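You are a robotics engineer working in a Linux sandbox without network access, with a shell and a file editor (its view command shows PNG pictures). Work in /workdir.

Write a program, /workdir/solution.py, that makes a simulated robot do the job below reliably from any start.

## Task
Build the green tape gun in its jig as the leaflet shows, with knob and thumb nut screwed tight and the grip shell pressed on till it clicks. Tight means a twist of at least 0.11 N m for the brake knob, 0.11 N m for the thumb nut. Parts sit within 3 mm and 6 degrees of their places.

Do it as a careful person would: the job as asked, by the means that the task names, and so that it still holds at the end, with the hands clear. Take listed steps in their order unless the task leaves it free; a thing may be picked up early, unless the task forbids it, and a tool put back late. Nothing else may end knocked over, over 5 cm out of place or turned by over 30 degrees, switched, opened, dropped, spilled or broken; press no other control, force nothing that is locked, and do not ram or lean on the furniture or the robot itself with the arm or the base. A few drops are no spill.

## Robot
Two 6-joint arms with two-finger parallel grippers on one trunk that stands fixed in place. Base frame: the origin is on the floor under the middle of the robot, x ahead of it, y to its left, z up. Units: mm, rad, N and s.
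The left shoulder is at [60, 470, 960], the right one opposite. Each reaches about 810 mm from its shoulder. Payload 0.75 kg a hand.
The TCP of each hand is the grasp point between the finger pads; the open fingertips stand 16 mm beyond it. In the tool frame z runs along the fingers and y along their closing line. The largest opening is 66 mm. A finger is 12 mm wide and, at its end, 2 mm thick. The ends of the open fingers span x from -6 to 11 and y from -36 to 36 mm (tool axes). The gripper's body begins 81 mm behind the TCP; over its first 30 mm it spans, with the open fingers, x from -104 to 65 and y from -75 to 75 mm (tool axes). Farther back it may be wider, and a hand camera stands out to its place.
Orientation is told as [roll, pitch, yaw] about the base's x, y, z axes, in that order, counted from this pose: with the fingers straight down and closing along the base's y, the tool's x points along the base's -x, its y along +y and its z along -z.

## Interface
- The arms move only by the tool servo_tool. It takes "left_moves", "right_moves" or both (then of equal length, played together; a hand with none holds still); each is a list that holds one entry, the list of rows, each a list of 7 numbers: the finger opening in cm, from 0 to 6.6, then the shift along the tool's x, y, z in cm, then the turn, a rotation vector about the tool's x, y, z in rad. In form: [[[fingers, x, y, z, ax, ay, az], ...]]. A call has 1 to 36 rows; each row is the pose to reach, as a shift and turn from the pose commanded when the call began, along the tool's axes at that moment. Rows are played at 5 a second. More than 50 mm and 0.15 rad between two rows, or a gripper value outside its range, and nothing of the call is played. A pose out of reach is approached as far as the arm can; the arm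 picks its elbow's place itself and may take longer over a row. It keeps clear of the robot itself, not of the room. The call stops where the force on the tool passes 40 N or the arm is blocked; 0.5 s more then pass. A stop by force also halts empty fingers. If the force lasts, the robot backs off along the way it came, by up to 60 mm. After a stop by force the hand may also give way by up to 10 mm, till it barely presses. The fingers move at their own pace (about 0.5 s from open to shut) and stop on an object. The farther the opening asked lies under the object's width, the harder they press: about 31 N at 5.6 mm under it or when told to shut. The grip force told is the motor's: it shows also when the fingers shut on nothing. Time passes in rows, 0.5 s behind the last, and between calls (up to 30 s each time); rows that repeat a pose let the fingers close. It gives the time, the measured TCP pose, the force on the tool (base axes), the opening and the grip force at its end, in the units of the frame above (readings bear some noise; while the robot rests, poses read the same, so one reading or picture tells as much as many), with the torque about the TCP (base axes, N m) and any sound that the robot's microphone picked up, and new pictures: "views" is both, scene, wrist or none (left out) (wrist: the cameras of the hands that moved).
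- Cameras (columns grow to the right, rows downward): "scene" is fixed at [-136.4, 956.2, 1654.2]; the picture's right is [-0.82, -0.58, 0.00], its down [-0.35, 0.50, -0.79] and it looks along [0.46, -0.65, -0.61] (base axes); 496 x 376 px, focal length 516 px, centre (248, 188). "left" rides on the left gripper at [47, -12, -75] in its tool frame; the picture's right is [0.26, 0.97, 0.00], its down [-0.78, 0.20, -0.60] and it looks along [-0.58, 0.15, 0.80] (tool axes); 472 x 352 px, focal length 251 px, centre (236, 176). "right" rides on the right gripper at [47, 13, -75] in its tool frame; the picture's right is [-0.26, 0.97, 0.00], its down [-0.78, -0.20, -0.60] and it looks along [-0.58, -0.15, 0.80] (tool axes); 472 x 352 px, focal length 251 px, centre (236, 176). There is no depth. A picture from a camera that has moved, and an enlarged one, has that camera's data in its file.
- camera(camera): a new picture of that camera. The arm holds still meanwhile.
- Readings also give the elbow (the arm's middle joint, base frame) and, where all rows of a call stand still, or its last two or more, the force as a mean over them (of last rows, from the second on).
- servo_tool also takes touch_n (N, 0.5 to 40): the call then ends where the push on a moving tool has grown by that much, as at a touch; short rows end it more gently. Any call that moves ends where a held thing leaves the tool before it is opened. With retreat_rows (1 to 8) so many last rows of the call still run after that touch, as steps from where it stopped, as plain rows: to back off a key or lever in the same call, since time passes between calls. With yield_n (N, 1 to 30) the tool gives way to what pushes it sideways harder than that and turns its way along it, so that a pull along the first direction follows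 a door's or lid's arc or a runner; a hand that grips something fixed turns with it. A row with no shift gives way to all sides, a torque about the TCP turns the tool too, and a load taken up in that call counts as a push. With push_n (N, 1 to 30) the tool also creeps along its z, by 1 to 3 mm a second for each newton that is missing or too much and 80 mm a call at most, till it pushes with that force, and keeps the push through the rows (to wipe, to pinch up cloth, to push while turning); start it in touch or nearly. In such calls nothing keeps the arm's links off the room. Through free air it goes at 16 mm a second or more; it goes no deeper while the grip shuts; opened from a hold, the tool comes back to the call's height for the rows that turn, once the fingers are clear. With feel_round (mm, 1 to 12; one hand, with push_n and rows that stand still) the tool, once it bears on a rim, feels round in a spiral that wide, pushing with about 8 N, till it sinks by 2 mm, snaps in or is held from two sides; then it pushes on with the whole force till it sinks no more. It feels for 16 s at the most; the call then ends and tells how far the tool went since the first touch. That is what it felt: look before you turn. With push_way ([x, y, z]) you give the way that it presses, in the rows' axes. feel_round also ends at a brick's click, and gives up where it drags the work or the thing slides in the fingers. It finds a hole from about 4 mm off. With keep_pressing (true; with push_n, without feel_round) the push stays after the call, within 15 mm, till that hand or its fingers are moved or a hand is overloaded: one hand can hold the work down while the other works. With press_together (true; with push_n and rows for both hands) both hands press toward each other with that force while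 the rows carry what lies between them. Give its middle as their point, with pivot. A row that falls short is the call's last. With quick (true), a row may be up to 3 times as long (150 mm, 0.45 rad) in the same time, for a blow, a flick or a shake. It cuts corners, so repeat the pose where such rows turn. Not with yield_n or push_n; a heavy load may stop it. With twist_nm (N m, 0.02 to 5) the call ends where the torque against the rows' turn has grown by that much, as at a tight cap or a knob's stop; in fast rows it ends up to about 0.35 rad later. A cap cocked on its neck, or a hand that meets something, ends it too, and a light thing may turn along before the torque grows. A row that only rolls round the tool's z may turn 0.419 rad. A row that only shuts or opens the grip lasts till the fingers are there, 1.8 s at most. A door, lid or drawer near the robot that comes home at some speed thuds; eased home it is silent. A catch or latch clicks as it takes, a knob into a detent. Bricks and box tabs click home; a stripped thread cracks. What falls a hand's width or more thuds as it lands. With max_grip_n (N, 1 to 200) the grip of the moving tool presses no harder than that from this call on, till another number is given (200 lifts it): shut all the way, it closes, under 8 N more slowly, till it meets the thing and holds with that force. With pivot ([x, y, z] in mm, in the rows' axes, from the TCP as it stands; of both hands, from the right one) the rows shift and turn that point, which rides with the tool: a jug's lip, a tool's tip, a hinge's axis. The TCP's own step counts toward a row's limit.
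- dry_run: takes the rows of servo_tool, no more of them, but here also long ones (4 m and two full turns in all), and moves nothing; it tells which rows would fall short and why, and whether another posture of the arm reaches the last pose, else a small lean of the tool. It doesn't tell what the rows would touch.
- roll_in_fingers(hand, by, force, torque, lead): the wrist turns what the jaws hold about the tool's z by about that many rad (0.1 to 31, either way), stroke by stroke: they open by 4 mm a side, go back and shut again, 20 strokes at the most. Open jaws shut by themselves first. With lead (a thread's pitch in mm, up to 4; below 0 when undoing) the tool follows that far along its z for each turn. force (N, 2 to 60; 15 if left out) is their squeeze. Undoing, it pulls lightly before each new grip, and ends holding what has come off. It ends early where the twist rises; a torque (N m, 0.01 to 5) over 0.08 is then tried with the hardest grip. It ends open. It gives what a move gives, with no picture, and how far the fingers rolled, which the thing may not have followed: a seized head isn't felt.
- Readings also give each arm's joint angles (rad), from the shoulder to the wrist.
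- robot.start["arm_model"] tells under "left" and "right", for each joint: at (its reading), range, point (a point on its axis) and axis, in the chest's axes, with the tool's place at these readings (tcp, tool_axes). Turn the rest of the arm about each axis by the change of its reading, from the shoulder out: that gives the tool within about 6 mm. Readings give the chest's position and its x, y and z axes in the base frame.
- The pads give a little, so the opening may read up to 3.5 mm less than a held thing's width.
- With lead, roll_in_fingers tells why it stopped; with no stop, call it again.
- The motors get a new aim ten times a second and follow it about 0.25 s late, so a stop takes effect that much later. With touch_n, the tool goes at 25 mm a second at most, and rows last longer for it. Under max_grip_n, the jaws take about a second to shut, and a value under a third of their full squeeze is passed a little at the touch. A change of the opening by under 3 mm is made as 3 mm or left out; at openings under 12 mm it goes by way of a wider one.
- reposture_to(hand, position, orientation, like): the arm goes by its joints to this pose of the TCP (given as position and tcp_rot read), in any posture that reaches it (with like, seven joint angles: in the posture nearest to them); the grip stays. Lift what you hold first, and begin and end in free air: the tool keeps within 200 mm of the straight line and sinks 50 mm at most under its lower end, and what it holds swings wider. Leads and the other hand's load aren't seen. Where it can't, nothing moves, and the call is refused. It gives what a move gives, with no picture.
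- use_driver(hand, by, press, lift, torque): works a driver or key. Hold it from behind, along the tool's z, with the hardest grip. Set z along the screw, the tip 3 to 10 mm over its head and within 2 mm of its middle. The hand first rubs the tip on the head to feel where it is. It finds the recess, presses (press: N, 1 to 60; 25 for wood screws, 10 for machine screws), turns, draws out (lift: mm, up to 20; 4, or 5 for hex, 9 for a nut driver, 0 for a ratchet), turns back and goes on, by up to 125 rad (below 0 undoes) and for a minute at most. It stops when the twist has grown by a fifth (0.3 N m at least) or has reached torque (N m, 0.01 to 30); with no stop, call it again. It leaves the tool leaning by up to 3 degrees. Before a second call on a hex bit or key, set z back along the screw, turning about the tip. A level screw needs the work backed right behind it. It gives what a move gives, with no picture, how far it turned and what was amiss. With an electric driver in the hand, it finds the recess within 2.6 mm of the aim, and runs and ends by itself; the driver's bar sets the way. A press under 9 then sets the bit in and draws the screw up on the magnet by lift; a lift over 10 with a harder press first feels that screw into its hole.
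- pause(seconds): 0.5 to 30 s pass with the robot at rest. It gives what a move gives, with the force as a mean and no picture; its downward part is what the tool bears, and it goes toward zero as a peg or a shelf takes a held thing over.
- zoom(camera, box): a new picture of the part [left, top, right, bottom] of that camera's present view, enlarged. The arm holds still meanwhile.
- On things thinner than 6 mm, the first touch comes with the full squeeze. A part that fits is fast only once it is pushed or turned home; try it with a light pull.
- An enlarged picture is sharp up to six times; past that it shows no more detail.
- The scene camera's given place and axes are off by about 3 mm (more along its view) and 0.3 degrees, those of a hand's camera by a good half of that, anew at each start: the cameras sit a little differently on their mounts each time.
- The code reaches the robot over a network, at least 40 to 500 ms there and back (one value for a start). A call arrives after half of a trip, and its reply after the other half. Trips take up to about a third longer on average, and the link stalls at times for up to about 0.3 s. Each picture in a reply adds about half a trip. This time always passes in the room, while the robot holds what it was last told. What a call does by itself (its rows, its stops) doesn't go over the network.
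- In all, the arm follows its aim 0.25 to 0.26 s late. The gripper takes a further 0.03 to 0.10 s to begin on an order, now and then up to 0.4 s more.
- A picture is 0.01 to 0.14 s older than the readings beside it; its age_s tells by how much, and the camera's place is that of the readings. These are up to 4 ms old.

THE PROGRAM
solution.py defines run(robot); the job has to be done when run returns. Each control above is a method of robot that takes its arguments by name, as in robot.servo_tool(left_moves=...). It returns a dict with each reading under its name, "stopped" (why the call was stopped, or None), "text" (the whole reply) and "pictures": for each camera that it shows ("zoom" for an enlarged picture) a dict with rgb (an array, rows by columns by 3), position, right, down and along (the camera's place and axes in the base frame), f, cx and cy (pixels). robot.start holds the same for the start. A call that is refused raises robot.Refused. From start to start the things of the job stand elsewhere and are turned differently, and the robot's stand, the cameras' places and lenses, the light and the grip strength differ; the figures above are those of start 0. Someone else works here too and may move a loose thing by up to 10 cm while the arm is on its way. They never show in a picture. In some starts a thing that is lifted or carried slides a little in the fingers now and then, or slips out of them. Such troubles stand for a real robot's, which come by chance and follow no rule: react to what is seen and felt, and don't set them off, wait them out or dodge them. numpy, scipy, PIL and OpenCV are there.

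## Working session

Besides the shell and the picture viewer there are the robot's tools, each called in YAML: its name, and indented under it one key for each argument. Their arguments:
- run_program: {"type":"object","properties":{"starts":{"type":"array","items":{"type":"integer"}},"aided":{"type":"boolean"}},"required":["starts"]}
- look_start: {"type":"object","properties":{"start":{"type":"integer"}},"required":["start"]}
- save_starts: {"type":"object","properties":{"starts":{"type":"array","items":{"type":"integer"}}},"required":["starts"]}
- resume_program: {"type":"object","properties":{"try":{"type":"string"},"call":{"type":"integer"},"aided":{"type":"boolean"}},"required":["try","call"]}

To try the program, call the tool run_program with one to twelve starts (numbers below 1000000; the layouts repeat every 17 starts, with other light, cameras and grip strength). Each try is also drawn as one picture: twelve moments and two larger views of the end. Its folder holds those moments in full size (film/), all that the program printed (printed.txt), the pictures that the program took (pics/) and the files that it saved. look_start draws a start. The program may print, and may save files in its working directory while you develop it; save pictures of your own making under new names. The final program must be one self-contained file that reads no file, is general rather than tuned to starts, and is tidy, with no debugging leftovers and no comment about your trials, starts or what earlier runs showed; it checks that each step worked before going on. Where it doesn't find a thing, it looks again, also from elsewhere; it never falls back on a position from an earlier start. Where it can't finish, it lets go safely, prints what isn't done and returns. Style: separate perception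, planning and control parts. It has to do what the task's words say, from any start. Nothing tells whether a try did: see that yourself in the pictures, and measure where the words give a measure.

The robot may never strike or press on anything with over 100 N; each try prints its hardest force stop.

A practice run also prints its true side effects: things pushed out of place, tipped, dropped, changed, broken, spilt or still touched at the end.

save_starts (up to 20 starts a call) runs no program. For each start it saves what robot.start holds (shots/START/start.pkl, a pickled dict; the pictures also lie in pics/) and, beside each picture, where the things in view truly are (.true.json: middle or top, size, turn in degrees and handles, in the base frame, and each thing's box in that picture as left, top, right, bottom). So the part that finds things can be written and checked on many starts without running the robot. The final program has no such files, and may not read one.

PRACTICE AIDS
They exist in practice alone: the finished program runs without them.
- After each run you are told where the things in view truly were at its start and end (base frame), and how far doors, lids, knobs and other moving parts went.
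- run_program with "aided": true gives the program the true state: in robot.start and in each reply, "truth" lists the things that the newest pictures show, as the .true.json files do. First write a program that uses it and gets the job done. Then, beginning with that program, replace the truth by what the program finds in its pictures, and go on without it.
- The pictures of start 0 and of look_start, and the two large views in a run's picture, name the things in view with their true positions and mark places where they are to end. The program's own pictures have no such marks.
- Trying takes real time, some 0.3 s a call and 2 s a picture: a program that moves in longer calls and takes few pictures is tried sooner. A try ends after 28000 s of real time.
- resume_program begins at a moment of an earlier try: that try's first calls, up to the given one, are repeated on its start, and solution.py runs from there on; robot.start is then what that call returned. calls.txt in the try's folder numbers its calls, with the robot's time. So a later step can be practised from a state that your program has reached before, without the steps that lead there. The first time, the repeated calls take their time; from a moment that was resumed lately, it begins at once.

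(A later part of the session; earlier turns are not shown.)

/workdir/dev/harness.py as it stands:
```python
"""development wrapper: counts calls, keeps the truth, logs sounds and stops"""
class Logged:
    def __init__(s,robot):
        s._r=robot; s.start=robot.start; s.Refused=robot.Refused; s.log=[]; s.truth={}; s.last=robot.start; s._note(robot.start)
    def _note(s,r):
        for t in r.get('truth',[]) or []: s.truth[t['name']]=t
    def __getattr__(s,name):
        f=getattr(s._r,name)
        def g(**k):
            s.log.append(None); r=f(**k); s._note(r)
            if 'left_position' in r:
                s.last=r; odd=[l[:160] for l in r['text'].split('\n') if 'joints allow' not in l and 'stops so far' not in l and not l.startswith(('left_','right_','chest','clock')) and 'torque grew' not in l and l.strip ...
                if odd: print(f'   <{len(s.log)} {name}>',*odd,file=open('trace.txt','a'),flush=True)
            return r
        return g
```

run_program:
  starts: [34,35,39,48,41,38,44,49]
  aided: true

```text
start 34: the program ran to its end; ended at 640 s after 330 calls; force stops 0; side effects: none; picture: runs/023_start34/film.png
truly, at the start (base frame, mm): felt washer middle [430.0, 275.0, 765.0], turned -90.0 degrees; tape hub middle [415.0, 429.0, 784.0], turned 93.0 degrees; red tape roll middle [557.0, 386.0, 778.0], turned -114.0 degrees; rubber roller middle [445.0, -60.0, 780.0], turned -90.0 degrees; guide roller middle [662.0, -123.0, 747.0], turned -94.0 degrees; tape wiper middle [574.0, -175.0, 762.0], turned -103.0 degrees; cheek plate middle [530.0, -155.0, 765.0], turned -91.0 degrees; brake knob middle [545.0, 266.0, 762.0], turned -7.0 degrees; thumb nut middle [448.0, -240.0, 760.0], turned -6.0 degrees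; grip shell middle [603.0, -263.0, 759.0], turned -112.0 degrees; tape gun board middle [505.0, 100.0, 757.0], turned -90.0 degrees; tape gun frame middle [514.0, 89.0, 793.0], turned -90.0 degrees
truly, at the end (base frame, mm): felt washer middle [430.0, 275.0, 765.0], turned -90.0 degrees; tape hub middle [415.0, 429.0, 784.0], turned 93.0 degrees; red tape roll middle [557.0, 386.0, 778.0], turned -114.0 degrees; guide roller middle [488.0, 94.0, 783.0], turned -81.0 degrees; tape wiper middle [575.0, -175.0, 762.0], turned -103.0 degrees; cheek plate middle [530.0, -155.0, 765.0], turned -91.0 degrees; brake knob middle [546.0, 265.0, 762.0], turned -4.0 degrees; thumb nut middle [448.0, -240.0, 760.0], turned -6.0 degrees; grip shell middle [498.0, 15.0, 761.0], turned -105.0 degrees; tape gun frame middle [513.0, 88.0, 793.0], turned -90.0 degrees; tape gun board middle [505.0, 100.0, 757.0], turned -90.0 degrees; tape gun leaflet middle [793.0, 99.0, 873.0], turned -91.0 degrees; orange tape gun middle [802.0, -267.0, 782.0], turned 5.0 degrees
truly, parts that move: orange gun brake knob turns from 0 (shut) to 180 (open) degrees: 0 at the start, 0 to 0 on the way, 0 at the end; orange gun hub turns from 0 (shut) to 360 (open) degrees: -0 at the start, -0 to -0 on the way, -0 at the end; orange gun tape guide turns from 0 (shut) to 38 (open) degrees: -0.2 at the start, -0.2 to -0.2 on the way, -0.2 at the end; orange gun roller turns from 0 (shut) to 360 (open) degrees: -0 at the start, -0 to -0 on the way, -0 at the end
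shell: it did not go onto its post
shell: it did not go onto its post
shell: row 4 steps farther than a row can; nothing moved
shell: row 4 steps farther than a row can; nothing moved
shell: the fingers missed it
shell: the fingers missed it
shell: the fingers missed it
LEFT ['shell'] calls 330 cpu 119

start 35: the program ran to its end; ended at 404 s after 167 calls; force stops 0; side effects: none; picture: runs/023_start35/film.png
truly, at the start (base frame, mm): felt washer middle [480.0, 125.0, 765.0], turned -90.0 degrees; tape hub middle [379.0, 100.0, 770.0], turned -76.0 degrees; red tape roll middle [692.0, 273.0, 774.0], turned -171.0 degrees; rubber roller middle [492.0, -235.0, 780.0], turned -96.0 degrees; guide roller middle [557.0, -212.0, 780.0], turned -115.0 degrees; tape wiper middle [528.0, -381.0, 759.0], turned -111.0 degrees; cheek plate middle [580.0, -305.0, 765.0], turned -90.0 degrees; brake knob middle [575.0, 109.0, 762.0], turned -15.0 degrees; thumb nut middle [393.0, -13.0, 746.0], turned -29.0 degrees; grip shell middle [692.0, -360.0, 759.0], turned 102.0 degrees; tape gun board middle [555.0, -50.0, 757.0], turned -90.0 degrees; tape gun frame middle [564.0, -61.0, 793.0], turned -90.0 degrees
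truly, at the end (base frame, mm): 
truly, parts that move: orange gun brake knob turns from 0 (shut) to 180 (open) degrees: 0 at the start, 0 to 0 on the way, 0 at the end; orange gun hub turns from 0 (shut) to 360 (open) degrees: -0 at the start, -0 to -0 on the way, -0 at the end; orange gun tape guide turns from 0 (shut) to 38 (open) degrees: -0.2 at the start, -0.2 to -0.2 on the way, -0.2 at the end; orange gun roller turns from 0 (shut) to 360 (open) degrees: -0 at the start, -0 to -0 on the way, -0 at the end
shell: slipped out of the fingers
shell: no hand can take it as it seems to lie
shell: the fingers missed it
shell: no hand can take it as it seems to lie
shell: no hand can take it as it seems to lie
shell: the fingers missed it
LEFT ['shell'] calls 167 cpu 137

start 39: the program ran to its end; ended at 265 s after 124 calls; force stops 0; side effects: none; picture: runs/023_start39/film.png
truly, at the start (base frame, mm): felt washer middle [430.0, 225.0, 765.0], turned -90.0 degrees; tape hub middle [362.0, 389.0, 782.0], turned -152.0 degrees; red tape roll middle [622.0, 387.0, 775.0], turned 175.0 degrees; rubber roller middle [631.0, -113.0, 780.0], turned 163.0 degrees; guide roller middle [519.0, -111.0, 780.0], turned -34.0 degrees; tape wiper middle [563.0, -313.0, 765.0], turned -24.0 degrees; cheek plate middle [530.0, -205.0, 765.0], turned -90.0 degrees; brake knob middle [619.0, 234.0, 762.0], turned 17.0 degrees; thumb nut middle [340.0, 189.0, 746.0], turned -112.0 degrees; grip shell middle [646.0, -242.0, 757.0], turned -84.0 degrees; tape gun frame middle [514.0, 39.0, 793.0], turned -90.0 degrees; tape gun board middle [505.0, 50.0, 757.0], turned -90.0 degrees
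truly, at the end (base frame, mm): felt washer middle [430.0, 225.0, 765.0], turned -90.0 degrees; tape hub middle [362.0, 389.0, 782.0], turned -152.0 degrees; red tape roll middle [622.0, 387.0, 774.0], turned 175.0 degrees; rubber roller middle [631.0, -113.0, 780.0], turned 163.0 degrees; guide roller middle [519.0, -111.0, 780.0], turned -34.0 degrees; cheek plate middle [530.0, -205.0, 765.0], turned -90.0 degrees; brake knob middle [619.0, 234.0, 762.0], turned 17.0 degrees; thumb nut middle [340.0, 189.0, 746.0], turned -112.0 degrees; grip shell middle [546.0, -23.0, 790.0], turned -90.0 degrees
truly, parts that move: first clear tape length turns from 0 (shut) to 140 (open) degrees: 0 at the start, 0 to 0 on the way, 0 at the end; orange gun brake knob turns from 0 (shut) to 180 (open) degrees: 0 at the start, 0 to 0 on the way, 0 at the end; orange gun hub turns from 0 (shut) to 360 (open) degrees: -0 at the start, -0 to -0 on the way, -0 at the end; orange gun tape guide turns from 0 (shut) to 38 (open) degrees: -0.2 at the start, -0.2 to -0.2 on the way, -0.2 at the end; orange gun roller turns from 0 (shut) to 360 (open) degrees: -0 at the start, -0 to -0 on the way, -0 at the end
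shell: the fingers missed it
LEFT [] calls 124 cpu 99

start 48: the program ran to its end; ended at 502 s after 190 calls; force stops 0; side effects: none; picture: runs/023_start48/film.png
truly, at the start (base frame, mm): felt washer middle [480.0, 225.0, 765.0], turned -90.0 degrees; tape hub middle [408.0, 96.0, 781.0], turned -155.0 degrees; red tape roll middle [526.0, 396.0, 778.0], turned -57.0 degrees; rubber roller middle [495.0, -110.0, 780.0], turned -90.0 degrees; guide roller middle [535.0, -166.0, 780.0], turned 20.0 degrees; tape wiper middle [577.0, -321.0, 765.0], turned 11.0 degrees; cheek plate middle [580.0, -205.0, 765.0], turned -90.0 degrees; brake knob middle [661.0, 213.0, 762.0], turned -138.0 degrees; thumb nut middle [465.0, -297.0, 760.0], turned 81.0 degrees; grip shell middle [700.0, -288.0, 755.0], turned -102.0 degrees; tape gun board middle [555.0, 50.0, 757.0], turned -90.0 degrees; tape gun frame middle [564.0, 39.0, 793.0], turned -90.0 degrees; tape gun leaflet middle [817.0, 95.0, 873.0], turned -87.0 degrees
truly, at the end (base frame, mm): felt washer middle [480.0, 225.0, 765.0], turned -90.0 degrees; tape hub middle [408.0, 96.0, 781.0], turned -155.0 degrees; red tape roll middle [526.0, 396.0, 778.0], turned -57.0 degrees; rubber roller middle [495.0, -110.0, 780.0], turned -90.0 degrees; guide roller middle [535.0, -166.0, 780.0], turned 20.0 degrees; tape wiper middle [577.0, -321.0, 765.0], turned 11.0 degrees; cheek plate middle [580.0, -205.0, 765.0], turned -90.0 degrees; brake knob middle [661.0, 213.0, 762.0], turned -138.0 degrees; thumb nut middle [465.0, -297.0, 760.0], turned 81.0 degrees; grip shell middle [743.0, -196.0, 747.0], turned -92.0 degrees
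truly, parts that move: orange gun brake knob turns from 0 (shut) to 180 (open) degrees: 0 at the start, 0 to 0 on the way, 0 at the end; orange gun hub turns from 0 (shut) to 360 (open) degrees: -0 at the start, -0 to -0 on the way, -0 at the end; orange gun tape guide turns from 0 (shut) to 38 (open) degrees: -0.2 at the start, -0.2 to -0.2 on the way, -0.2 at the end; orange gun roller turns from 0 (shut) to 360 (open) degrees: -0 at the start, -0 to -0 on the way, -0 at the end; first clear tape length turns from 0 (shut) to 140 (open) degrees: -0 at the start, -0 to -0 on the way, -0 at the end
shell: not where it was
shell: no hand can take it as it seems to lie
shell: no hand can take it as it seems to lie
shell: no hand can take it as it seems to lie
shell: no hand can take it as it seems to lie
LEFT ['shell'] calls 190 cpu 138

start 41: the program ran to its end; ended at 494 s after 217 calls; force stops 0; side effects: gun grip is still touched; picture: runs/023_start41/film.png
truly, at the start (base frame, mm): felt washer middle [480.0, 125.0, 765.0], turned -90.0 degrees; tape hub middle [377.0, 90.0, 777.0], turned 84.0 degrees; red tape roll middle [608.0, 283.0, 778.0], turned -109.0 degrees; rubber roller middle [495.0, -210.0, 780.0], turned -90.0 degrees; guide roller middle [501.0, -260.0, 780.0], turned 93.0 degrees; tape wiper middle [533.0, -401.0, 757.0], turned 77.0 degrees; cheek plate middle [580.0, -305.0, 765.0], turned -90.0 degrees; brake knob middle [662.0, 102.0, 762.0], turned 157.0 degrees; thumb nut middle [380.0, -163.0, 746.0], turned -114.0 degrees; grip shell middle [635.0, -419.0, 757.0], turned -1.0 degrees; tape gun board middle [555.0, -50.0, 757.0], turned -90.0 degrees; tape gun frame middle [564.0, -61.0, 793.0], turned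 -90.0 degrees
truly, at the end (base frame, mm): felt washer middle [480.0, 125.0, 765.0], turned -90.0 degrees; tape hub middle [377.0, 90.0, 777.0], turned 84.0 degrees; red tape roll middle [608.0, 283.0, 778.0], turned -109.0 degrees; rubber roller middle [495.0, -210.0, 780.0], turned -90.0 degrees; guide roller middle [501.0, -260.0, 780.0], turned 93.0 degrees; tape wiper middle [532.0, -401.0, 757.0], turned 77.0 degrees; cheek plate middle [579.0, -304.0, 765.0], turned -91.0 degrees; brake knob middle [662.0, 102.0, 762.0], turned 157.0 degrees; thumb nut middle [380.0, -163.0, 746.0], turned -114.0 degrees; grip shell middle [597.0, -124.0, 804.0], turned -91.0 degrees; tape gun frame middle [564.0, -61.0, 793.0], turned -90.0 degrees; tape gun board middle [555.0, -50.0, 757.0], turned -90.0 degrees; tape gun leaflet middle [825.0, 39.0, 873.0], turned -87.0 degrees; orange tape gun middle [821.0, -463.0, 782.0], turned 6.0 degrees; orange gun tape guide middle [862.0, -457.0, 786.0], turned to -0.2 degrees (shut 0.0, open 38.0); clear tape roll middle [824.0, 333.0, 776.0], turned -90.0 degrees
truly, parts that move: orange gun hub turns from 0 (shut) to 360 (open) degrees: -0 at the start, -0 to -0 on the way, -0 at the end; orange gun tape guide turns from 0 (shut) to 38 (open) degrees: -0.2 at the start, -0.2 to -0.2 on the way, -0.2 at the end; orange gun roller turns from 0 (shut) to 360 (open) degrees: -0 at the start, -0 to -0 on the way, -0 at the end; orange gun wiper turns from -20 (shut) to 50 (open) degrees: 0 at the start, 0 to 0 on the way, 0 at the end; orange gun brake knob turns from 0 (shut) to 180 (open) degrees: 0 at the start, 0 to 0 on the way, 0 at the end
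shell: the other hand could not take it over
shell: the other hand could not take it over
shell: the other hand could not take it over
shell: the other hand could not take it over
shell: the other hand could not take it over
shell: the other hand could not take it over
shell: it did not go onto its post
LEFT ['shell'] calls 217 cpu 128

start 38: the program ran to its end; ended at 233 s after 106 calls; force stops 0; side effects: none; picture: runs/023_start38/film.png
truly, at the start (base frame, mm): felt washer middle [480.0, 125.0, 765.0], turned -90.0 degrees; tape hub middle [480.0, 227.0, 784.0], turned 44.0 degrees; red tape roll middle [648.0, 323.0, 774.0], turned 70.0 degrees; rubber roller middle [526.0, -216.0, 780.0], turned 28.0 degrees; guide roller middle [495.0, -275.0, 780.0], turned -90.0 degrees; tape wiper middle [581.0, -407.0, 756.0], turned 176.0 degrees; cheek plate middle [580.0, -305.0, 765.0], turned -90.0 degrees; brake knob middle [675.0, -151.0, 762.0], turned -77.0 degrees; thumb nut middle [440.0, -15.0, 760.0], turned 50.0 degrees; grip shell middle [670.0, -336.0, 761.0], turned -34.0 degrees; tape gun board middle [555.0, -50.0, 757.0], turned -90.0 degrees; tape gun frame middle [564.0, -61.0, 793.0], turned -90.0 degrees
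truly, at the end (base frame, mm): felt washer middle [480.0, 125.0, 765.0], turned -90.0 degrees; tape hub middle [480.0, 227.0, 784.0], turned 44.0 degrees; red tape roll middle [648.0, 324.0, 774.0], turned 70.0 degrees; rubber roller middle [526.0, -216.0, 780.0], turned 28.0 degrees; guide roller middle [495.0, -275.0, 780.0], turned -90.0 degrees; tape wiper middle [581.0, -408.0, 756.0], turned 176.0 degrees; cheek plate middle [580.0, -305.0, 765.0], turned -90.0 degrees; brake knob middle [675.0, -151.0, 762.0], turned -77.0 degrees; thumb nut middle [440.0, -15.0, 760.0], turned 50.0 degrees; grip shell middle [597.0, -123.0, 790.0], turned -90.0 degrees
truly, parts that move: orange gun brake knob turns from 0 (shut) to 180 (open) degrees: 0 at the start, 0 to 0 on the way, 0 at the end; orange gun hub turns from 0 (shut) to 360 (open) degrees: -0 at the start, -0 to -0 on the way, -0 at the end; orange gun tape guide turns from 0 (shut) to 38 (open) degrees: -0.2 at the start, -0.2 to -0.2 on the way, -0.2 at the end
LEFT [] calls 106 cpu 75

start 44: the program ran to its end; ended at 298 s after 142 calls; force stops 0; side effects: gun grip is still touched; picture: runs/023_start44/film.png
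truly, at the start (base frame, mm): felt washer middle [480.0, 225.0, 765.0], turned -90.0 degrees; tape hub middle [495.0, 325.0, 784.0], turned -90.0 degrees; red tape roll middle [633.0, 357.0, 778.0], turned 143.0 degrees; rubber roller middle [551.0, -113.0, 780.0], turned -137.0 degrees; guide roller middle [659.0, -129.0, 780.0], turned -20.0 degrees; tape wiper middle [681.0, -251.0, 759.0], turned 87.0 degrees; cheek plate middle [580.0, -205.0, 765.0], turned -90.0 degrees; brake knob middle [607.0, 225.0, 762.0], turned -172.0 degrees; thumb nut middle [459.0, -234.0, 760.0], turned -3.0 degrees; grip shell middle [502.0, -313.0, 755.0], turned -1.0 degrees; tape gun board middle [555.0, 50.0, 757.0], turned -90.0 degrees; tape gun frame middle [564.0, 39.0, 793.0], turned -90.0 degrees
truly, at the end (base frame, mm): felt washer middle [480.0, 225.0, 765.0], turned -90.0 degrees; tape hub middle [495.0, 325.0, 784.0], turned -90.0 degrees; red tape roll middle [633.0, 357.0, 778.0], turned 143.0 degrees; rubber roller middle [551.0, -113.0, 780.0], turned -137.0 degrees; guide roller middle [659.0, -129.0, 780.0], turned -20.0 degrees; tape wiper middle [681.0, -251.0, 759.0], turned 87.0 degrees; cheek plate middle [580.0, -205.0, 765.0], turned -90.0 degrees; brake knob middle [607.0, 225.0, 762.0], turned -172.0 degrees; grip shell middle [450.0, -121.0, 800.0], turned 91.0 degrees; tape gun frame middle [564.0, 39.0, 793.0], turned -90.0 degrees; tape gun board middle [555.0, 50.0, 757.0], turned -90.0 degrees; tape gun leaflet middle [808.0, 41.0, 873.0], turned -90.0 degrees; orange tape gun middle [828.0, -332.0, 782.0], turned -8.0 degrees; orange gun brake knob middle [777.0, -416.0, 823.0], turned to 0.0 degrees (shut 0.0, open 180.0); empty tape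 core middle [777.0, -415.0, 783.0], turned 142.0 degrees; orange gun hub middle [778.0, -416.0, 777.0], turned to -0.0 degrees (shut 0.0, open 360.0)
truly, parts that move: orange gun brake knob turns from 0 (shut) to 180 (open) degrees: 0 at the start, 0 to 0 on the way, 0 at the end; orange gun hub turns from 0 (shut) to 360 (open) degrees: -0 at the start, -0 to -0 on the way, -0 at the end; orange gun tape guide turns from 0 (shut) to 38 (open) degrees: -0.2 at the start, -0.2 to -0.2 on the way, -0.2 at the end; orange gun roller turns from 0 (shut) to 360 (open) degrees: -0 at the start, -0 to -0 on the way, -0 at the end
LEFT ['shell'] calls 142 cpu 127

start 49: the program ran to its end; ended at 560 s after 258 calls; force stops 0; side effects: gun wiper is still touched; picture: runs/023_start49/film.png
truly, at the start (base frame, mm): felt washer middle [480.0, 125.0, 765.0], turned -90.0 degrees; tape hub middle [457.0, 223.0, 784.0], turned 73.0 degrees; red tape roll middle [624.0, 318.0, 775.0], turned -28.0 degrees; rubber roller middle [508.0, -225.0, 780.0], turned -107.0 degrees; guide roller middle [710.0, -186.0, 761.0], turned 36.0 degrees; tape wiper middle [490.0, -350.0, 779.0], turned 0.0 degrees; cheek plate middle [580.0, -305.0, 765.0], turned -90.0 degrees; brake knob middle [610.0, 128.0, 762.0], turned -14.0 degrees; thumb nut middle [387.0, -30.0, 746.0], turned -1.0 degrees; grip shell middle [667.0, -283.0, 761.0], turned -109.0 degrees
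truly, at the end (base frame, mm): tape hub middle [457.0, 223.0, 784.0], turned 73.0 degrees; red tape roll middle [624.0, 318.0, 775.0], turned -28.0 degrees; rubber roller middle [522.0, -26.0, 783.0], turned -86.0 degrees; guide roller middle [539.0, -56.0, 783.0], turned 122.0 degrees; tape wiper middle [498.0, 57.0, 999.0], turned 7.0 degrees; cheek plate middle [580.0, -305.0, 765.0], turned -90.0 degrees; brake knob middle [610.0, 128.0, 762.0], turned -14.0 degrees; grip shell middle [667.0, -283.0, 761.0], turned -109.0 degrees; tape gun frame middle [564.0, -62.0, 793.0], turned -90.0 degrees; tape gun board middle [555.0, -50.0, 757.0], turned -90.0 degrees; tape gun leaflet middle [821.0, -31.0, 873.0], turned -90.0 degrees; clear tape roll middle [805.0, 358.0, 776.0], turned -78.0 degrees
truly, parts that move: clear tape end turns from 0 (shut) to 140 (open) degrees: 0 at the start, 0 to 0 on the way, 0 at the end; orange gun brake knob turns from 0 (shut) to 180 (open) degrees: 0 at the start, 0 to 0 on the way, 0 at the end; orange gun hub turns from 0 (shut) to 360 (open) degrees: -0 at the start, -0 to -0 on the way, -0 at the end; orange gun tape guide turns from 0 (shut) to 38 (open) degrees: -0.2 at the start, -0.2 to -0.2 on the way, -0.2 at the end; orange gun roller turns from 0 (shut) to 360 (open) degrees: -0 at the start, -0 to -0 on the way, -0 at the end
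rubber: the fingers missed it
rubber: not where it was
wiper: the other hand could not take it over
wiper: the other hand could not take it over
wiper: the other hand could not take it over
wiper: the other hand could not take it over
wiper: the other hand could not take it over
wiper: it found no way there; nothing moved
wiper: the arm was stopped (stopped in row 6 (left hand): the arm was blocked; the commanded pose is now the measured one)
wiper: it found no way there; nothing moved
wiper: the arm was stopped (stopped in row 6 (left hand): the arm was blocked; the commanded pose is now the measured one)
wiper: it found no way there; nothing moved
wiper: the arm was stopped (stopped in row 7 (left hand): the arm was blocked; the commanded pose is now the measured one)
LEFT ['wiper', 'cheek', 'nut', 'shell'] calls 258 cpu 111
```

```bash
cd /workdir; wc -l src/*.py; ls runs | tail -20; cat build.py; cat dev/drive.py
```

```text
    18 src/00_header.py
   174 src/10_geometry.py
   159 src/20_shapes.py
   144 src/25_models.py
   347 src/30_fit.py
   295 src/35_search.py
    80 src/37_measure.py
    95 src/40_calibration.py
   152 src/45_scene.py
   483 src/50_planning.py
   202 src/60_control.py
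   535 src/80_job.py
  2684 total
014_start2
015_start2
016_start2
017_start2
018_start2
019_start2
020_start2
021_start2
022_start13
022_start2
022_start6
022_start9
023_start34
023_start35
023_start38
023_start39
023_start41
023_start44
023_start48
023_start49
import glob,sys
def code(): return ''.join(open(f).read().rstrip()+'\n\n\n' for f in sorted(glob.glob('/workdir/src/*.py'))).rstrip()+'\n'
if __name__=='__main__':
    open(sys.argv[1] if len(sys.argv)>1 else '/workdir/dev/sol.py','w').write(code())
import sys,os,time,pickle,builtins
sys.path.insert(0,'/workdir/dev')
from data import *
from harness import Logged
import sol
np.set_printoptions(precision=1,suppress=True,linewidth=220)
OUT=open('trace.txt','a')
def log(*a): print(*a,file=OUT,flush=True)
def both(*a): print(*a,flush=True); log('!!',*a)
sol.print=both
class Dev(Job):
    count=0
    def truth(s,part):
        t=s.robot.truth.get(NAMES[part.name]); b=s.robot.truth.get('tape gun board')
        return None if t is None or b is None else (np.round(rot_z(-90-b['yaw'])@(np.array(t['centre'])-[*b['centre'][:2],754])).astype(int).tolist(),t['tilt'],int(t['yaw']))
    def trace(s,what,part,*a):
        head=f"[{len(s.robot.log)} {s.robot.last['clock']:.0f}s] {what} {part.name if part else ''}"
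        if a and isinstance(a[0],list) and isinstance(a[0][0],Shot):
            shots,pose,support=a[:3]; Dev.count+=1; b=Placed(pose,None,part.mesh,part.name)
            for i,sh in enumerate(shots): overlay(sh,[b]+s.scene.fixed,s.scene.others(part.name)+sh.blockers,g=.7).save(f'v{Dev.count:03d}{"abcd"[i]}_{what}_{part.name}.jpg',quality=88)
            arm=[x for x in s.arms.values() if x.part is part]
            pickle.dump(dict(name=part.name,what=what,pose=pose,truth=s.truth(part),hand=arm[0].pose if arm else None,shots=[dict(rgb=np.round(np.exp(sh.log)-18).astype('uint8'),f=sh.f,cx=sh.middle[0]+.5,cy=sh.middle[1]+.5,free=np.packbits(sh.free),wood=sh.wood,camera=sh.camera.pose,enlarged=sh.enlarged,blockers=[(b.pose,int(round(s.arms['left'].width)),int(round(s.arms['right'].width))) for b in sh.blockers]) for sh in shots],camera=shots[0].camera.pose,expected=shots[0].camera.expected,others={b.name:b.pose for b in s.scene.others(part.name)}),open(f'v{Dev.count:03d}.pkl','wb'))
            log(head,f'v{Dev.count} sup {support:.2f} sc {a[3]:.1f}',apply(pose,part.mesh.centre),f'tilt {angle_between(pose[:3,2],UP):.0f}',s.truth(part) or '',f'n{len(shots)}',
                  *( ['in',apply(arm[0].held,part.mesh.centre),'w',arm[0].width] if arm else []),*a[4:])
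        else:
            log(head,*[(x*[1,1,1,57.3,57.3,57.3] if isinstance(x,np.ndarray) and x.shape==(6,) else round(float(x),1) if isinstance(x,float) else x[:70] if isinstance(x,str) else x) for x in a if x is not None])
    def checkpoint(s,name):
        r=s.robot; objs=[s,s.eyes,*s.arms.values()]
        for o in objs: o.robot=None
        for a in s.arms.values(): a.reply={k:v for k,v in a.reply.items() if k!='pictures'}
        pickle.dump((s,r.truth,len(r.log),Dev.count),open(f'cp_{name}.pkl','wb'))
        for o in objs: o.robot=r
        log('== checkpoint',name,'call',len(r.log),f'cpu {time.process_time():.0f}',*[(t['centre'][:2],t['yaw']) for t in [r.truth.get('tape gun board')] if t])
    def fit(s,part):
        s.checkpoint(part.name)
        if s.only and part.name not in s.only: return True
        return super().fit(part)
    def step(s,part):
        s.steps=getattr(s,'steps',0)+1
        if s.steps>s.limit: raise KeyboardInterrupt
        return super().step(part)
def eye_trace(s,side,placed,camera):
    d=gap(camera.pose,camera.expected)
    if not placed or d[0]>4.5 or d[1]>1.3: log(f'[{len(s.robot.log)} {s.robot.last["clock"]:.0f}s]','unregistered' if not placed else 'far',side,np.array(d),camera.pose[:3,3])
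Eyes.trace=eye_trace
def resume(robot,path):
    s,truth,n,Dev.count=pickle.load(open(path,'rb')); r=Logged(robot); r.truth={**truth,**r.truth}; r.log=[None]*n
    if 'clock' not in r.last: r.last=s.arms['left'].reply
    for o in [s,s.eyes,*s.arms.values()]: o.robot=r
    for a in s.arms.values():
        a.clicked=False
        if a.part: a.part=PARTS[a.part.name]
    return s
def go(robot,run=None,first='washer',only=None,limit=12):
    """the job, from a checkpoint if given"""
    job=resume(robot,f'/workdir/runs/{run}/cp_{first}.pkl') if run else Dev(Logged(robot))
    job.only,job.limit=only,limit; left=list(PARTS)[list(PARTS).index(first):]
    try:
        if not run: job.get_bearings()
        while left:
            job.steps=0
            if not job.fit(PARTS[left[0]]): break
            left.pop(0)
        job.stand_back()
    except KeyboardInterrupt: pass
    both('LEFT',left,f'calls {len(job.robot.log)} cpu {time.process_time():.0f}')
    return job
```

```bash
cd /workdir; cat src/80_job.py
```

```text
# ======================================================================
# The job: every step is checked, and a failed one is taken up afresh
# ======================================================================

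# Base-frame views for the left arm (x, y, z, heading, lean); the right arm mirrors them.
PARK = (330, 430, 1020, 0, 0)
SURVEY = np.array([(330, 430, 990, -70, 5), (500, 430, 1010, -70, 5), (410, 320, 1050, -10, -20),
                   (480, 220, 980, 50, 0), (340, 130, 1000, -30, -10), (440, 170, 1010, -55, 0)])
SURVEY_SHIFTS = [(0, 0, 0, 0, 0), (-45, -35, -20, 25, 0), (20, 50, -15, -20, 12)]
SEARCH_ORDER = ("roll", "hub", "shell", "cheek", "wiper", "rubber", "knob", "washer", "nut", "guide")
SQUEEZE = dict(washer=8, hub=25, roll=30, knob=20, guide=20, rubber=20, wiper=22, cheek=28, nut=20, shell=28)
STEPS_PER_PART = 30
SNUG, TIGHT = 0.1, 0.18


class Setback(Exception):
    """A step did not work out."""


def expect(condition, complaint):
    if not condition:
        raise Setback(complaint)


def expect_done(stopped):
    expect(not stopped, f"the arm was stopped ({stopped})")


class Job:
    def __init__(self, robot):
        self.robot = robot
        self.calibration = Calibration(robot.start)
        self.scene = Scene()
        self.eyes = Eyes(robot, self.calibration, self.scene)
        self.planner = Planner(self.calibration)
        self.arms = {side: Arm(robot, side, self.calibration) for side in SIDES}
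        self.searches = 0
        self.failed_picks = []
        self.misfit = self.at_post = False

    def trace(self, *what):
        pass

    # ---- getting about

    def other(self, arm):
        return self.arms[opposite(arm.side)]

    @staticmethod
    def posture(arm, view):
        x, y, z, heading, lean = view
        sign = 1 if arm.side == "left" else -1
        return arm.linkage.solve(rigid(tool_rotation(sign * heading, lean), [x, sign * y, z]))

    def obstacles(self, without=None):
        return Obstacles(self.scene.clouds(without))

    @staticmethod
    def hand_body(arm):
        return Placed(arm.pose, None, hand_mesh(int(round(arm.width))), "hand")

    def travel(self, arm, joints):
        """Move to the joints by a way that is clear of the things and of the other hand."""
        expect(arm.linkage.room(joints) > -0.05, "the place is out of reach")
        points, margins = hand_cloud(int(max(arm.width, arm.opening)))
        if arm.part:
            load = apply(arm.held, arm.part.mesh.cloud[::12])
            points, margins = np.r_[points, load], np.r_[margins, np.full(len(load), 6.0)]
        other = self.other(arm)
        clouds = self.scene.clouds() + [apply(other.pose, self.hand_body(other).mesh.cloud)]
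        if other.part:
            clouds.append(apply(other.pose @ other.held, other.part.mesh.cloud))
        way = self.planner.way(arm.side, arm.goal, joints, (points, margins), Obstacles(clouds))
        expect_done(arm.sweep(way, 22 if arm.part else 32))

    def come_over(self, arm, pose, offset):
        """Travel to the offset from the pose, or to as much of it as is within reach."""
        self.park(self.other(arm))
        choices = arm.readings_for(np.array([shifted(pose, share * offset) for share in (1, 0.8, 0.6, 0.4)]))
        self.travel(arm, choices[np.argmax(arm.linkage.room(choices) > 0)])

    def park(self, arm):
        joints = self.posture(arm, PARK)
        if np.abs(joints - arm.goal).max() > 0.1:
            self.travel(arm, joints)

    # ---- finding things

    def tour(self, shift, move):
        """Pictures of the table from both hands: (side, picture, joints, opening)."""
        views = []
        for arm in self.arms.values():
            for view in SURVEY + shift:
                move(arm, self.posture(arm, view))
                views.append((arm.side, self.eyes.picture(arm.side), arm.joints, arm.width))
            move(arm, self.posture(arm, PARK))
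        return views

    def get_bearings(self):
        """Look the table over: where the board, the cameras, the hands and the parts truly are."""
        for arm in self.arms.values():
            arm.jump(self.posture(arm, PARK))
        for shift in SURVEY_SHIFTS:
            views = self.tour(shift, lambda arm, joints: arm.sweep([arm.goal, joints], 36))
            shots = self.eyes.orient(views)
            if shots:
                self.scene.note_surroundings(shots)
                for name in SEARCH_ORDER:
                    self.note_part(PARTS[name], shots)
                self.scene.note_clutter(shots)
                return
        raise Setback("the board with the jig was not found")

    def note_part(self, part, shots):
        body = find_part(part, shots, self.scene.others(part.name))
        if body is not None:
            self.scene.put(part, body.pose)
            self.trace("found", part, apply(body.pose, part.mesh.centre))

    def search(self, part):
        """Look for a lost part: on its post if it was lost there, and over the table from other places each time."""
        for arm in self.arms.values():
            arm.opening = WIDEST
            self.park(arm)
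        self.searches += 1
        if self.at_post and self.searches % 2:
            self.scene.put(part, self.scene.seat(part))
            self.see_seated(part)
        else:
            shift = SURVEY_SHIFTS[self.searches % len(SURVEY_SHIFTS)]
            self.note_part(part, self.eyes.placed_shots(self.tour(shift, self.travel)))
            expect(part.name in self.scene.bodies, "not found")

    def watch(self, arm, targets, anew=False):
        """Bring the other hand to where its camera sees the targets from the side, or from a new side."""
        watcher = self.other(arm)
        watching = self.eyes.has_in_view(watcher, targets.mean(0))
        if watching and not anew:
            return
        eyes = np.array([(hand.pose @ CAMERA_MOUNTS[hand.side])[:3, 3] for hand in (arm, watcher)[:1 + watching]])
        obstacles = Obstacles(self.scene.clouds() + [apply(arm.pose, self.hand_body(arm).mesh.cloud)])
        pose = self.planner.viewpoint(watcher.side, targets, eyes, obstacles)
        if pose is not None:
            watcher.opening = WIDEST
            self.travel(watcher, watcher.readings_for(pose))

    def look_at(self, part, pose, first, also=None):
        """Shots of a part that should be at the pose: from the first arm, and from the other if it has it in view."""
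        centre = apply(pose, part.mesh.centre)
        focus = centre if also is None else (centre + also) / 2
        radius = part.mesh.radius + np.linalg.norm(focus - centre) + 10
        arms = [first] + [self.other(first)] * self.eyes.has_in_view(self.other(first), centre)
        return [shot for arm in arms for shot in self.eyes.look(
            arm, focus, radius, [Placed(pose, None, part.mesh, part.name), self.hand_body(self.other(arm))])]

    def examine(self, arm, part, pose, measure, looks, also=None):
        """Measure a part that should be at the pose; while in doubt, the other hand looks from elsewhere."""
        for look in range(looks):
            if look:
                self.watch(arm, sight_marks(part, pose), anew=True)
            shots = self.look_at(part, pose, arm, also)
            match = measure(shots, self.scene.others(part.name))
            arm.seen_from(match.eye)
            self.trace("held" if arm.part else "seen", part, shots, *match[:3])
            if is_sure(match):
                break
        return match

    def see_lying(self, arm, part):
        """Measure a loose part from close by; it counts as lost if it is not there."""
        pose = self.scene.bodies[part.name].pose
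        match = self.examine(arm, part, pose, functools.partial(measure_lying, part, pose), 2)
        del self.scene.bodies[part.name]
        expect(is_sure(match), "not where it was")
        self.scene.put(part, match.pose)
        return match.pose

    def see_held(self, arm, also=None):
        """Measure how the part lies in the hand; returns its pose."""
        self.check_hold(arm)
        match = self.examine(arm, arm.part, arm.pose @ arm.held,
                             lambda *seen: measure_held(arm.part, arm.pose, arm.held, *seen), 2, also)
        arm.held = inverse(arm.pose) @ match.pose
        return match.pose

    # ---- taking and passing on

    def check_hold(self, arm):
        if arm.width < 0.5 * arm.span:
            arm.part = None
            raise Setback("slipped out of the fingers")

    def shut_on(self, arm, part, pose, grasp):
        """Grip the part; the fingers open again unless they find it as wide as it should be."""
        opening = arm.opening
        arm.relax()
        arm.squeeze(SQUEEZE[part.name])
        self.trace("shut", part, arm.width, grasp.width)
        if not 0.7 * grasp.width - 1 < arm.width < grasp.width + 7:
            arm.open_to(opening)
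            return False
        arm.part, arm.held, arm.span = part, inverse(arm.pose) @ pose, grasp.width
        return True

    def shunned(self, pick):
        """The extra cost of a pick that is like one that has failed."""
        return sum(6.0 for pose in self.failed_picks if np.less(gap(pose, pick.pose), (12, 20)).all())

    def approach_part(self, part, option):
        """Come over the planned pose and look again; that pose moved with the part, or None if it lies otherwise."""
        arm, planned = self.arms[option.side], self.scene.bodies[part.name].pose
        arm.opening = option.opening
        self.come_over(arm, option.pose, 40 * approach(option.pose))
        pose = nearest_equivalent(part, self.see_lying(arm, part), planned)
        self.scene.put(part, pose)
        if np.less(gap(centred(part, pose), centred(part, planned)), (6, 9)).all():
            return pose @ inverse(planned) @ option.pose
        return None

    def pick(self, part):
        surroundings = self.scene.bodies[part.name].pose, self.obstacles(), self.obstacles(part.name)
        pick = self.planner.route(part, *surroundings, self.shunned)
        if pick is None or len(self.failed_picks) > 2 and not self.at_post:
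            return self.shove(part, self.planner.shove(part, *surroundings))
        target = self.approach_part(part, pick)
        if target is None:
            return
        arm, way, pose = self.arms[pick.side], approach(target), self.scene.bodies[part.name].pose
        self.failed_picks.append(target)
        stopped = arm.close_in(target, way, 14)
        self.trace("at grasp", part, arm.side, arm.miss(target), pick.cost, pick.grasp.cost)
        if stopped or not self.shut_on(arm, part, pose, pick.grasp):
            arm.shift(40 * way)
            raise Setback("the fingers missed it")
        del self.scene.bodies[part.name]
        arm.shift(UP * max(40, self.at_post * (ENTRY[part.name] + 12 - mouth_of(part, pose)[2])))
        self.failed_picks, self.misfit, self.at_post = [], False, False
        self.see_held(arm)

    def shove(self, part, plan):
        """Push a part that cannot be taken as it lies along the table."""
        self.failed_picks = []
        if plan is None:
            del self.scene.bodies[part.name]
            raise Setback("no hand can take it as it seems to lie")
        (start, push), arm = plan, self.arms[plan[0].side]
        target = self.approach_part(part, start)
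        if target is None:
            return
        stopped = arm.close_in(target, approach(target), 14) or arm.shift(push, 4)
        self.trace("shoved", part, push, arm.miss(shifted(target, push)), arm.force)
        self.scene.put(part, shifted(self.scene.bodies[part.name].pose, (push - 9 * unit(push)) * (not stopped)))
        arm.shift(-6 * unit(push))
        arm.shift(40 * approach(target))
        arm.open_to(WIDEST)
        self.see_lying(arm, part)

    def pass_on(self, arm):
        """Bring the held part one step nearer to its seat."""
        self.check_hold(arm)
        move = self.planner.next_move(arm.side, arm.part, Grasp(inverse(arm.held), arm.width, 0), self.obstacles())
        self.trace("move", arm.part, arm.side, move and move[0])
        if move is None:
            part = arm.part
            self.lay_aside(arm)
            self.see_lying(arm, part)
        else:
            {"seat": self.seat, "hand over": self.hand_over, "set down": self.set_down}[move[0]](arm, move[1])

    def hand_over(self, giver, meeting):
        part, taker, taking = giver.part, self.other(giver), meeting.taking
        self.park(taker)
        self.travel(giver, giver.readings_for(meeting.place))
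        giver.relax()
        self.check_hold(giver)
        expected = giver.pose @ giver.held
        taker.opening = taking.opening
        self.travel(taker, taker.readings_for(expected @ taking.pose @ rigid(None, -UP * 45)))
        blockers = [self.hand_body(giver), Placed(expected, None, part.mesh, part.name)]
        shots = self.eyes.look(taker, apply(expected, part.mesh.centre), part.mesh.radius + 12, blockers)
        match = measure_offered(part, expected, shots, self.scene.others())
        self.trace("offered", part, shots, *match[:3])
        pose = nearest_equivalent(part, match.pose, expected)
        target, back = pose @ taking.pose, -(pose @ taking.pose)[:3, 2]
        taken = is_sure(match) and not taker.close_in(target, back, 22)
        self.trace("at grasp", part, taker.side, taker.miss(target))
        if not (taken and self.shut_on(taker, part, pose, taking.grasp)):
            taker.glide(shifted(target, 50 * back))
            self.park(taker)
            giver.open_to(0)
            self.see_held(giver)
            raise Setback("the other hand could not take it over")
        giver.part = None
        giver.open_to(giver.width + 14)
        giver.shift(-50 * giver.pose[:3, 2])
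        self.see_held(taker)
        self.park(giver)

    def let_go(self, arm, spare=10):
        """Open the fingers and draw them back."""
        part, pose = arm.part, arm.pose @ arm.held
        arm.relax()
        arm.open_to(arm.width + spare)
        arm.part = None
        self.scene.put(part, pose)
        arm.shift(42 * approach(arm.pose))

    def set_down(self, arm, option):
        place = option.pose @ arm.held
        self.come_over(arm, option.pose, UP * 30)
        self.watch(arm, sight_marks(arm.part, arm.pose @ arm.held))
        self.see_held(arm)
        arm.glide(nearest_equivalent(arm.part, place, arm.pose @ arm.held) @ inverse(arm.held), 5)
        self.let_go(arm)

    def lay_aside(self, arm):
        """Lay the part on a free spot of the board, in whatever way the hand can."""
        part = arm.part
        option = self.planner.lay_down(arm.side, part, Grasp(inverse(arm.held), arm.width, 0), self.obstacles())
        expect(np.isfinite(option.cost), "no place to lay it down")
        self.come_over(arm, option.pose, UP * 30)
        arm.glide(option.pose, 5)
        self.let_go(arm)

    # ---- seating

    def line_up(self, arm):
        """Hold the part over its post, a shade against the way it would skid; returns the seat, turned as the part is."""
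        part = arm.part
        for _ in range(3):
            pose = self.see_held(arm, tip_of(part))
            seat = nearest_equivalent(part, self.scene.seat(part), pose)
            above = shifted(seat, UP * hover_height(part) - 0.5 * arm.lean())
            miss, tilt = np.linalg.norm((mouth_of(part, above) - mouth_of(part, pose))[:2]), gap(seat, pose)[1]
            self.trace("line up", part, mouth_of(part, above) - mouth_of(part, pose), tilt)
            expect(miss < 25 and tilt < 25, "it has shifted in the fingers")
            expect_done(arm.settle(above @ inverse(arm.held), UP, 0.8))
            if miss < 2.5 and tilt < 2:
                break
        return seat

    def lower(self, arm, seat, enough):
        """Lower the part to the pose; if it stays above the height that is enough, press until it sinks."""
        def sunk():
            return mouth_of(arm.part, arm.pose @ arm.held)[2] < enough

        arm.glide(seat @ inverse(arm.held), 4)
        for force in (0, 3, 6, 9):
            if force:
                arm.bear(force)
            self.trace("lower", arm.part, force, mouth_of(arm.part, arm.pose @ arm.held) - mouth_of(arm.part, seat), arm.force)
            if sunk() and not force:
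                return True
            if sunk() or force in (0, 9):
                arm.relax()
            if sunk():
                return True
        return False

    def seat(self, arm, option):
        """Slip the part over its post, see that it went on, lower it and let go."""
        part = arm.part
        release, hover = RELEASE.get(part.name, 0), hover_height(part)
        self.come_over(arm, shifted(option.pose, UP * (hover - release)), UP * 18)
        expect_done(arm.glide(shifted(option.pose, UP * (hover - release)), 6))
        self.watch(arm, sight_marks(part, shifted(part.seat, UP * hover)))
        seat = self.line_up(arm)
        self.at_post, self.searches = True, 0
        self.lower(arm, shifted(seat, UP * max(hover - HOVER - 6.5, release) - 0.5 * arm.lean()), ENTRY[part.name] - 2.3)
        pose = self.see_held(arm, tip_of(part))
        if not is_on_post(part, seat, pose) and mouth_of(part, pose)[2] > ENTRY[part.name] - 2.5:
            arm.feel_for_hole()
            pose = self.see_held(arm, tip_of(part))
        if not is_on_post(part, seat, pose):
            arm.shift(UP * (ENTRY[part.name] + 16 - mouth_of(part, pose)[2]))
            self.at_post = False
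            raise Setback("it did not go onto its post")
        seat = nearest_equivalent(part, self.scene.seat(part), seat)
        height = mouth_of(part, pose)[2] - part.seat[2, 3]
        while height > release + 0.5:
            height = max(height - 9, release)
            if not self.lower(arm, shifted(seat, UP * height), part.seat[2, 3] + height + 3.5):
                break
        self.let_go(arm)
        self.scene.put(part, shifted(seat, UP * (release if part.name in THREADED else 0)))

    def see_seated(self, part):
        """Look at the part on its post; returns how high above its seat it is."""
        arm = min(self.arms.values(), key=lambda arm: gap(arm.pose, part.seat)[0])
        pose = self.scene.bodies[part.name].pose
        arm.open_to(WIDEST)
        self.watch(arm, sight_marks(part, pose))
        if not self.eyes.has_in_view(arm, apply(pose, part.mesh.centre)):
            arm = self.other(arm)
        seat = nearest_equivalent(part, self.scene.seat(part), pose)
        match = self.examine(arm, part, pose, functools.partial(measure_seated, part, seat), 3)
        del self.scene.bodies[part.name]
        expect(is_sure(match), "not seen on its post")
        self.scene.put(part, match.pose)
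        expect(is_on_post(part, seat, match.pose), "it is not on its post")
        return (centred(part, match.pose) - centred(part, seat))[2, 3]

    # ---- making fast

    def screw(self, part):
        """Turn the part down its thread stroke by stroke, until it twice withstands the full twist."""
        side, poses = self.planner.stroke(part, self.obstacles(part.name))
        expect(side, "no hand can turn it")
        arm, opening = self.arms[side], GRASPS[part.name][0].width + 12
        height = (centred(part, self.scene.bodies[part.name].pose) - centred(part, part.seat))[2, 3]
        arm.opening = opening
        self.come_over(arm, shifted(poses[len(poses) // 2], UP * height), UP * 30)
        self.eyes.look(arm, top_of(part), 40)
        poses = self.scene.frame.pose @ poses
        arm.glide(shifted(poses[len(poses) // 2], UP * height))
        arm.pass_through(shifted(poses[len(poses) // 2::-2], UP * height))
        turned, stops = 0.0, 0
        while stops < 3:
            expect(turned < 10 * 360, "it does not come tight")
            start = shifted(poses[0], UP * max(height - turned / 360, 0))
            if np.linalg.norm(arm.miss(start)) > 2.5:
                expect_done(arm.settle(start, UP, 2.0))
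            first, arm.opening = arm.pose, 0
            self.trace("stroke", part, arm.miss(start), stops, turned)
            step, twist, grip = (3, TIGHT, FULL_GRIP) if stops else (7.4, SNUG, 16)
            stopped = arm.pass_through(screwed(first, self.scene.seat(part), 5 * (len(poses) - 1), step),
                                       fingers_first=True, twist_nm=twist, max_grip_n=grip)
            angle, width = gap(first, arm.pose)[1], arm.width
            self.trace("turned", part, angle, width, arm.force, stopped)
            turned += angle
            stops = stops + 1 if stopped and "torque" in stopped and (angle < 15 or stops < 2) else 0
            arm.opening = opening
            if stopped:
                arm.open_to(opening)
            back = shifted(poses[:int(angle / 5) + 1], UP * max(height - turned / 360, 0))
            arm.pass_through(np.r_[back[:0:-2], back[:1], back[:1]], fingers_first=True, quick=True, max_grip_n=FULL_GRIP)
            if abs(width - GRASPS[part.name][0].width) > 4:
                arm.shift(UP * 30)
                raise Setback("the fingers missed it")
        self.scene.put(part, self.scene.seat(part))
        arm.shift(UP * 16)
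        arm.pass_through(shifted(poses[:len(poses) // 2], UP * 16))
        arm.shift(30 * approach(arm.pose))

    def push_down(self, part, place, forces):
        """Press on a place of the part with the shut fingertips, harder each time, until it clicks; True if it did."""
        option = self.planner.touch(place + UP * 9, self.obstacles(part.name))
        expect(np.isfinite(option.cost), "no hand can press on it")
        arm = self.arms[option.side]
        arm.opening = 0
        self.come_over(arm, option.pose, UP * 20)
        expect_done(arm.settle(option.pose, UP, 1.5))
        arm.shift(-UP * 11, 4)
        arm.relax()
        self.trace("touch", part, apply(arm.pose, FINGERTIP) - place, arm.force)
        for force in forces:
            if arm.clicked or arm.bear(force):
                break
            self.trace("pushed", part, force, apply(arm.pose, FINGERTIP) - place, arm.force)
        arm.relax()
        arm.shift(UP * 14)
        arm.shift(26 * approach(option.pose))
        return arm.clicked

    def press_shell(self, part, height):
        """Press on the middle of the shell, then on its ends, until it is heard to click."""
        return any(arm.clicked for arm in self.arms.values()) or any(
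            self.push_down(part, apply(self.scene.seat(part), [x, 0, part.height + height]), range(6, 31, 4))
            for x in (0, 28, -28))

    def finish(self, part):
        """Bring a part that is on its post all the way home; True once it is there."""
        height = self.see_seated(part)
        if part.name == "shell":
            self.misfit = not self.press_shell(part, max(height, 0))
            return not self.misfit
        if part.name in THREADED:
            self.screw(part)
            self.calibration.loosen(3, 1)
            height = self.see_seated(part)
        elif height > 2.5:
            self.push_down(part, top_of(part) + UP * height, (3, 6))
            height = self.see_seated(part)
        self.misfit = height > 2.5 and part.name not in THREADED
        return height < 2.5

    # ---- the whole

    def step(self, part):
        """Do what comes next for the part; True when it is fitted."""
        holders = [arm for arm in self.arms.values() if arm.part]
        if holders:
            self.pass_on(holders[0])
        elif part.name not in self.scene.bodies:
            self.search(part)
        elif is_on_post(part, self.scene.seat(part), self.scene.bodies[part.name].pose) and not self.misfit:
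            return self.finish(part)
        else:
            self.pick(part)
        return False

    def fit(self, part):
        self.failed_picks, self.at_post, self.planner.whim = [], False, 0.0
        self.calibration.loosen(0.7, 0.2)
        for arm in self.arms.values():
            arm.clicked = False
        for _ in range(STEPS_PER_PART):
            try:
                if self.step(part):
                    return True
            except (Setback, self.robot.Refused) as trouble:
                print(f"{part.name}: {trouble}")
                self.planner.whim = min(self.planner.whim + 0.6, 2.0)
        return False

    def stand_back(self):
        """Lay down whatever is held and take both hands clear."""
        for arm in self.arms.values():
            for action in (self.lay_aside, self.park) if arm.part else (self.park,):
                try:
                    action(arm)
                except (Setback, self.robot.Refused) as trouble:
                    print(f"{arm.side} hand: {trouble}")


def run(robot):
    job, left = Job(robot), list(PARTS)
    try:
        job.get_bearings()
        while left and job.fit(PARTS[left[0]]):
            left.pop(0)
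    except (Setback, robot.Refused) as trouble:
        print(trouble)
    job.stand_back()
    print("Not done: " + ", ".join(left) if left else "The tape gun is built.")
```

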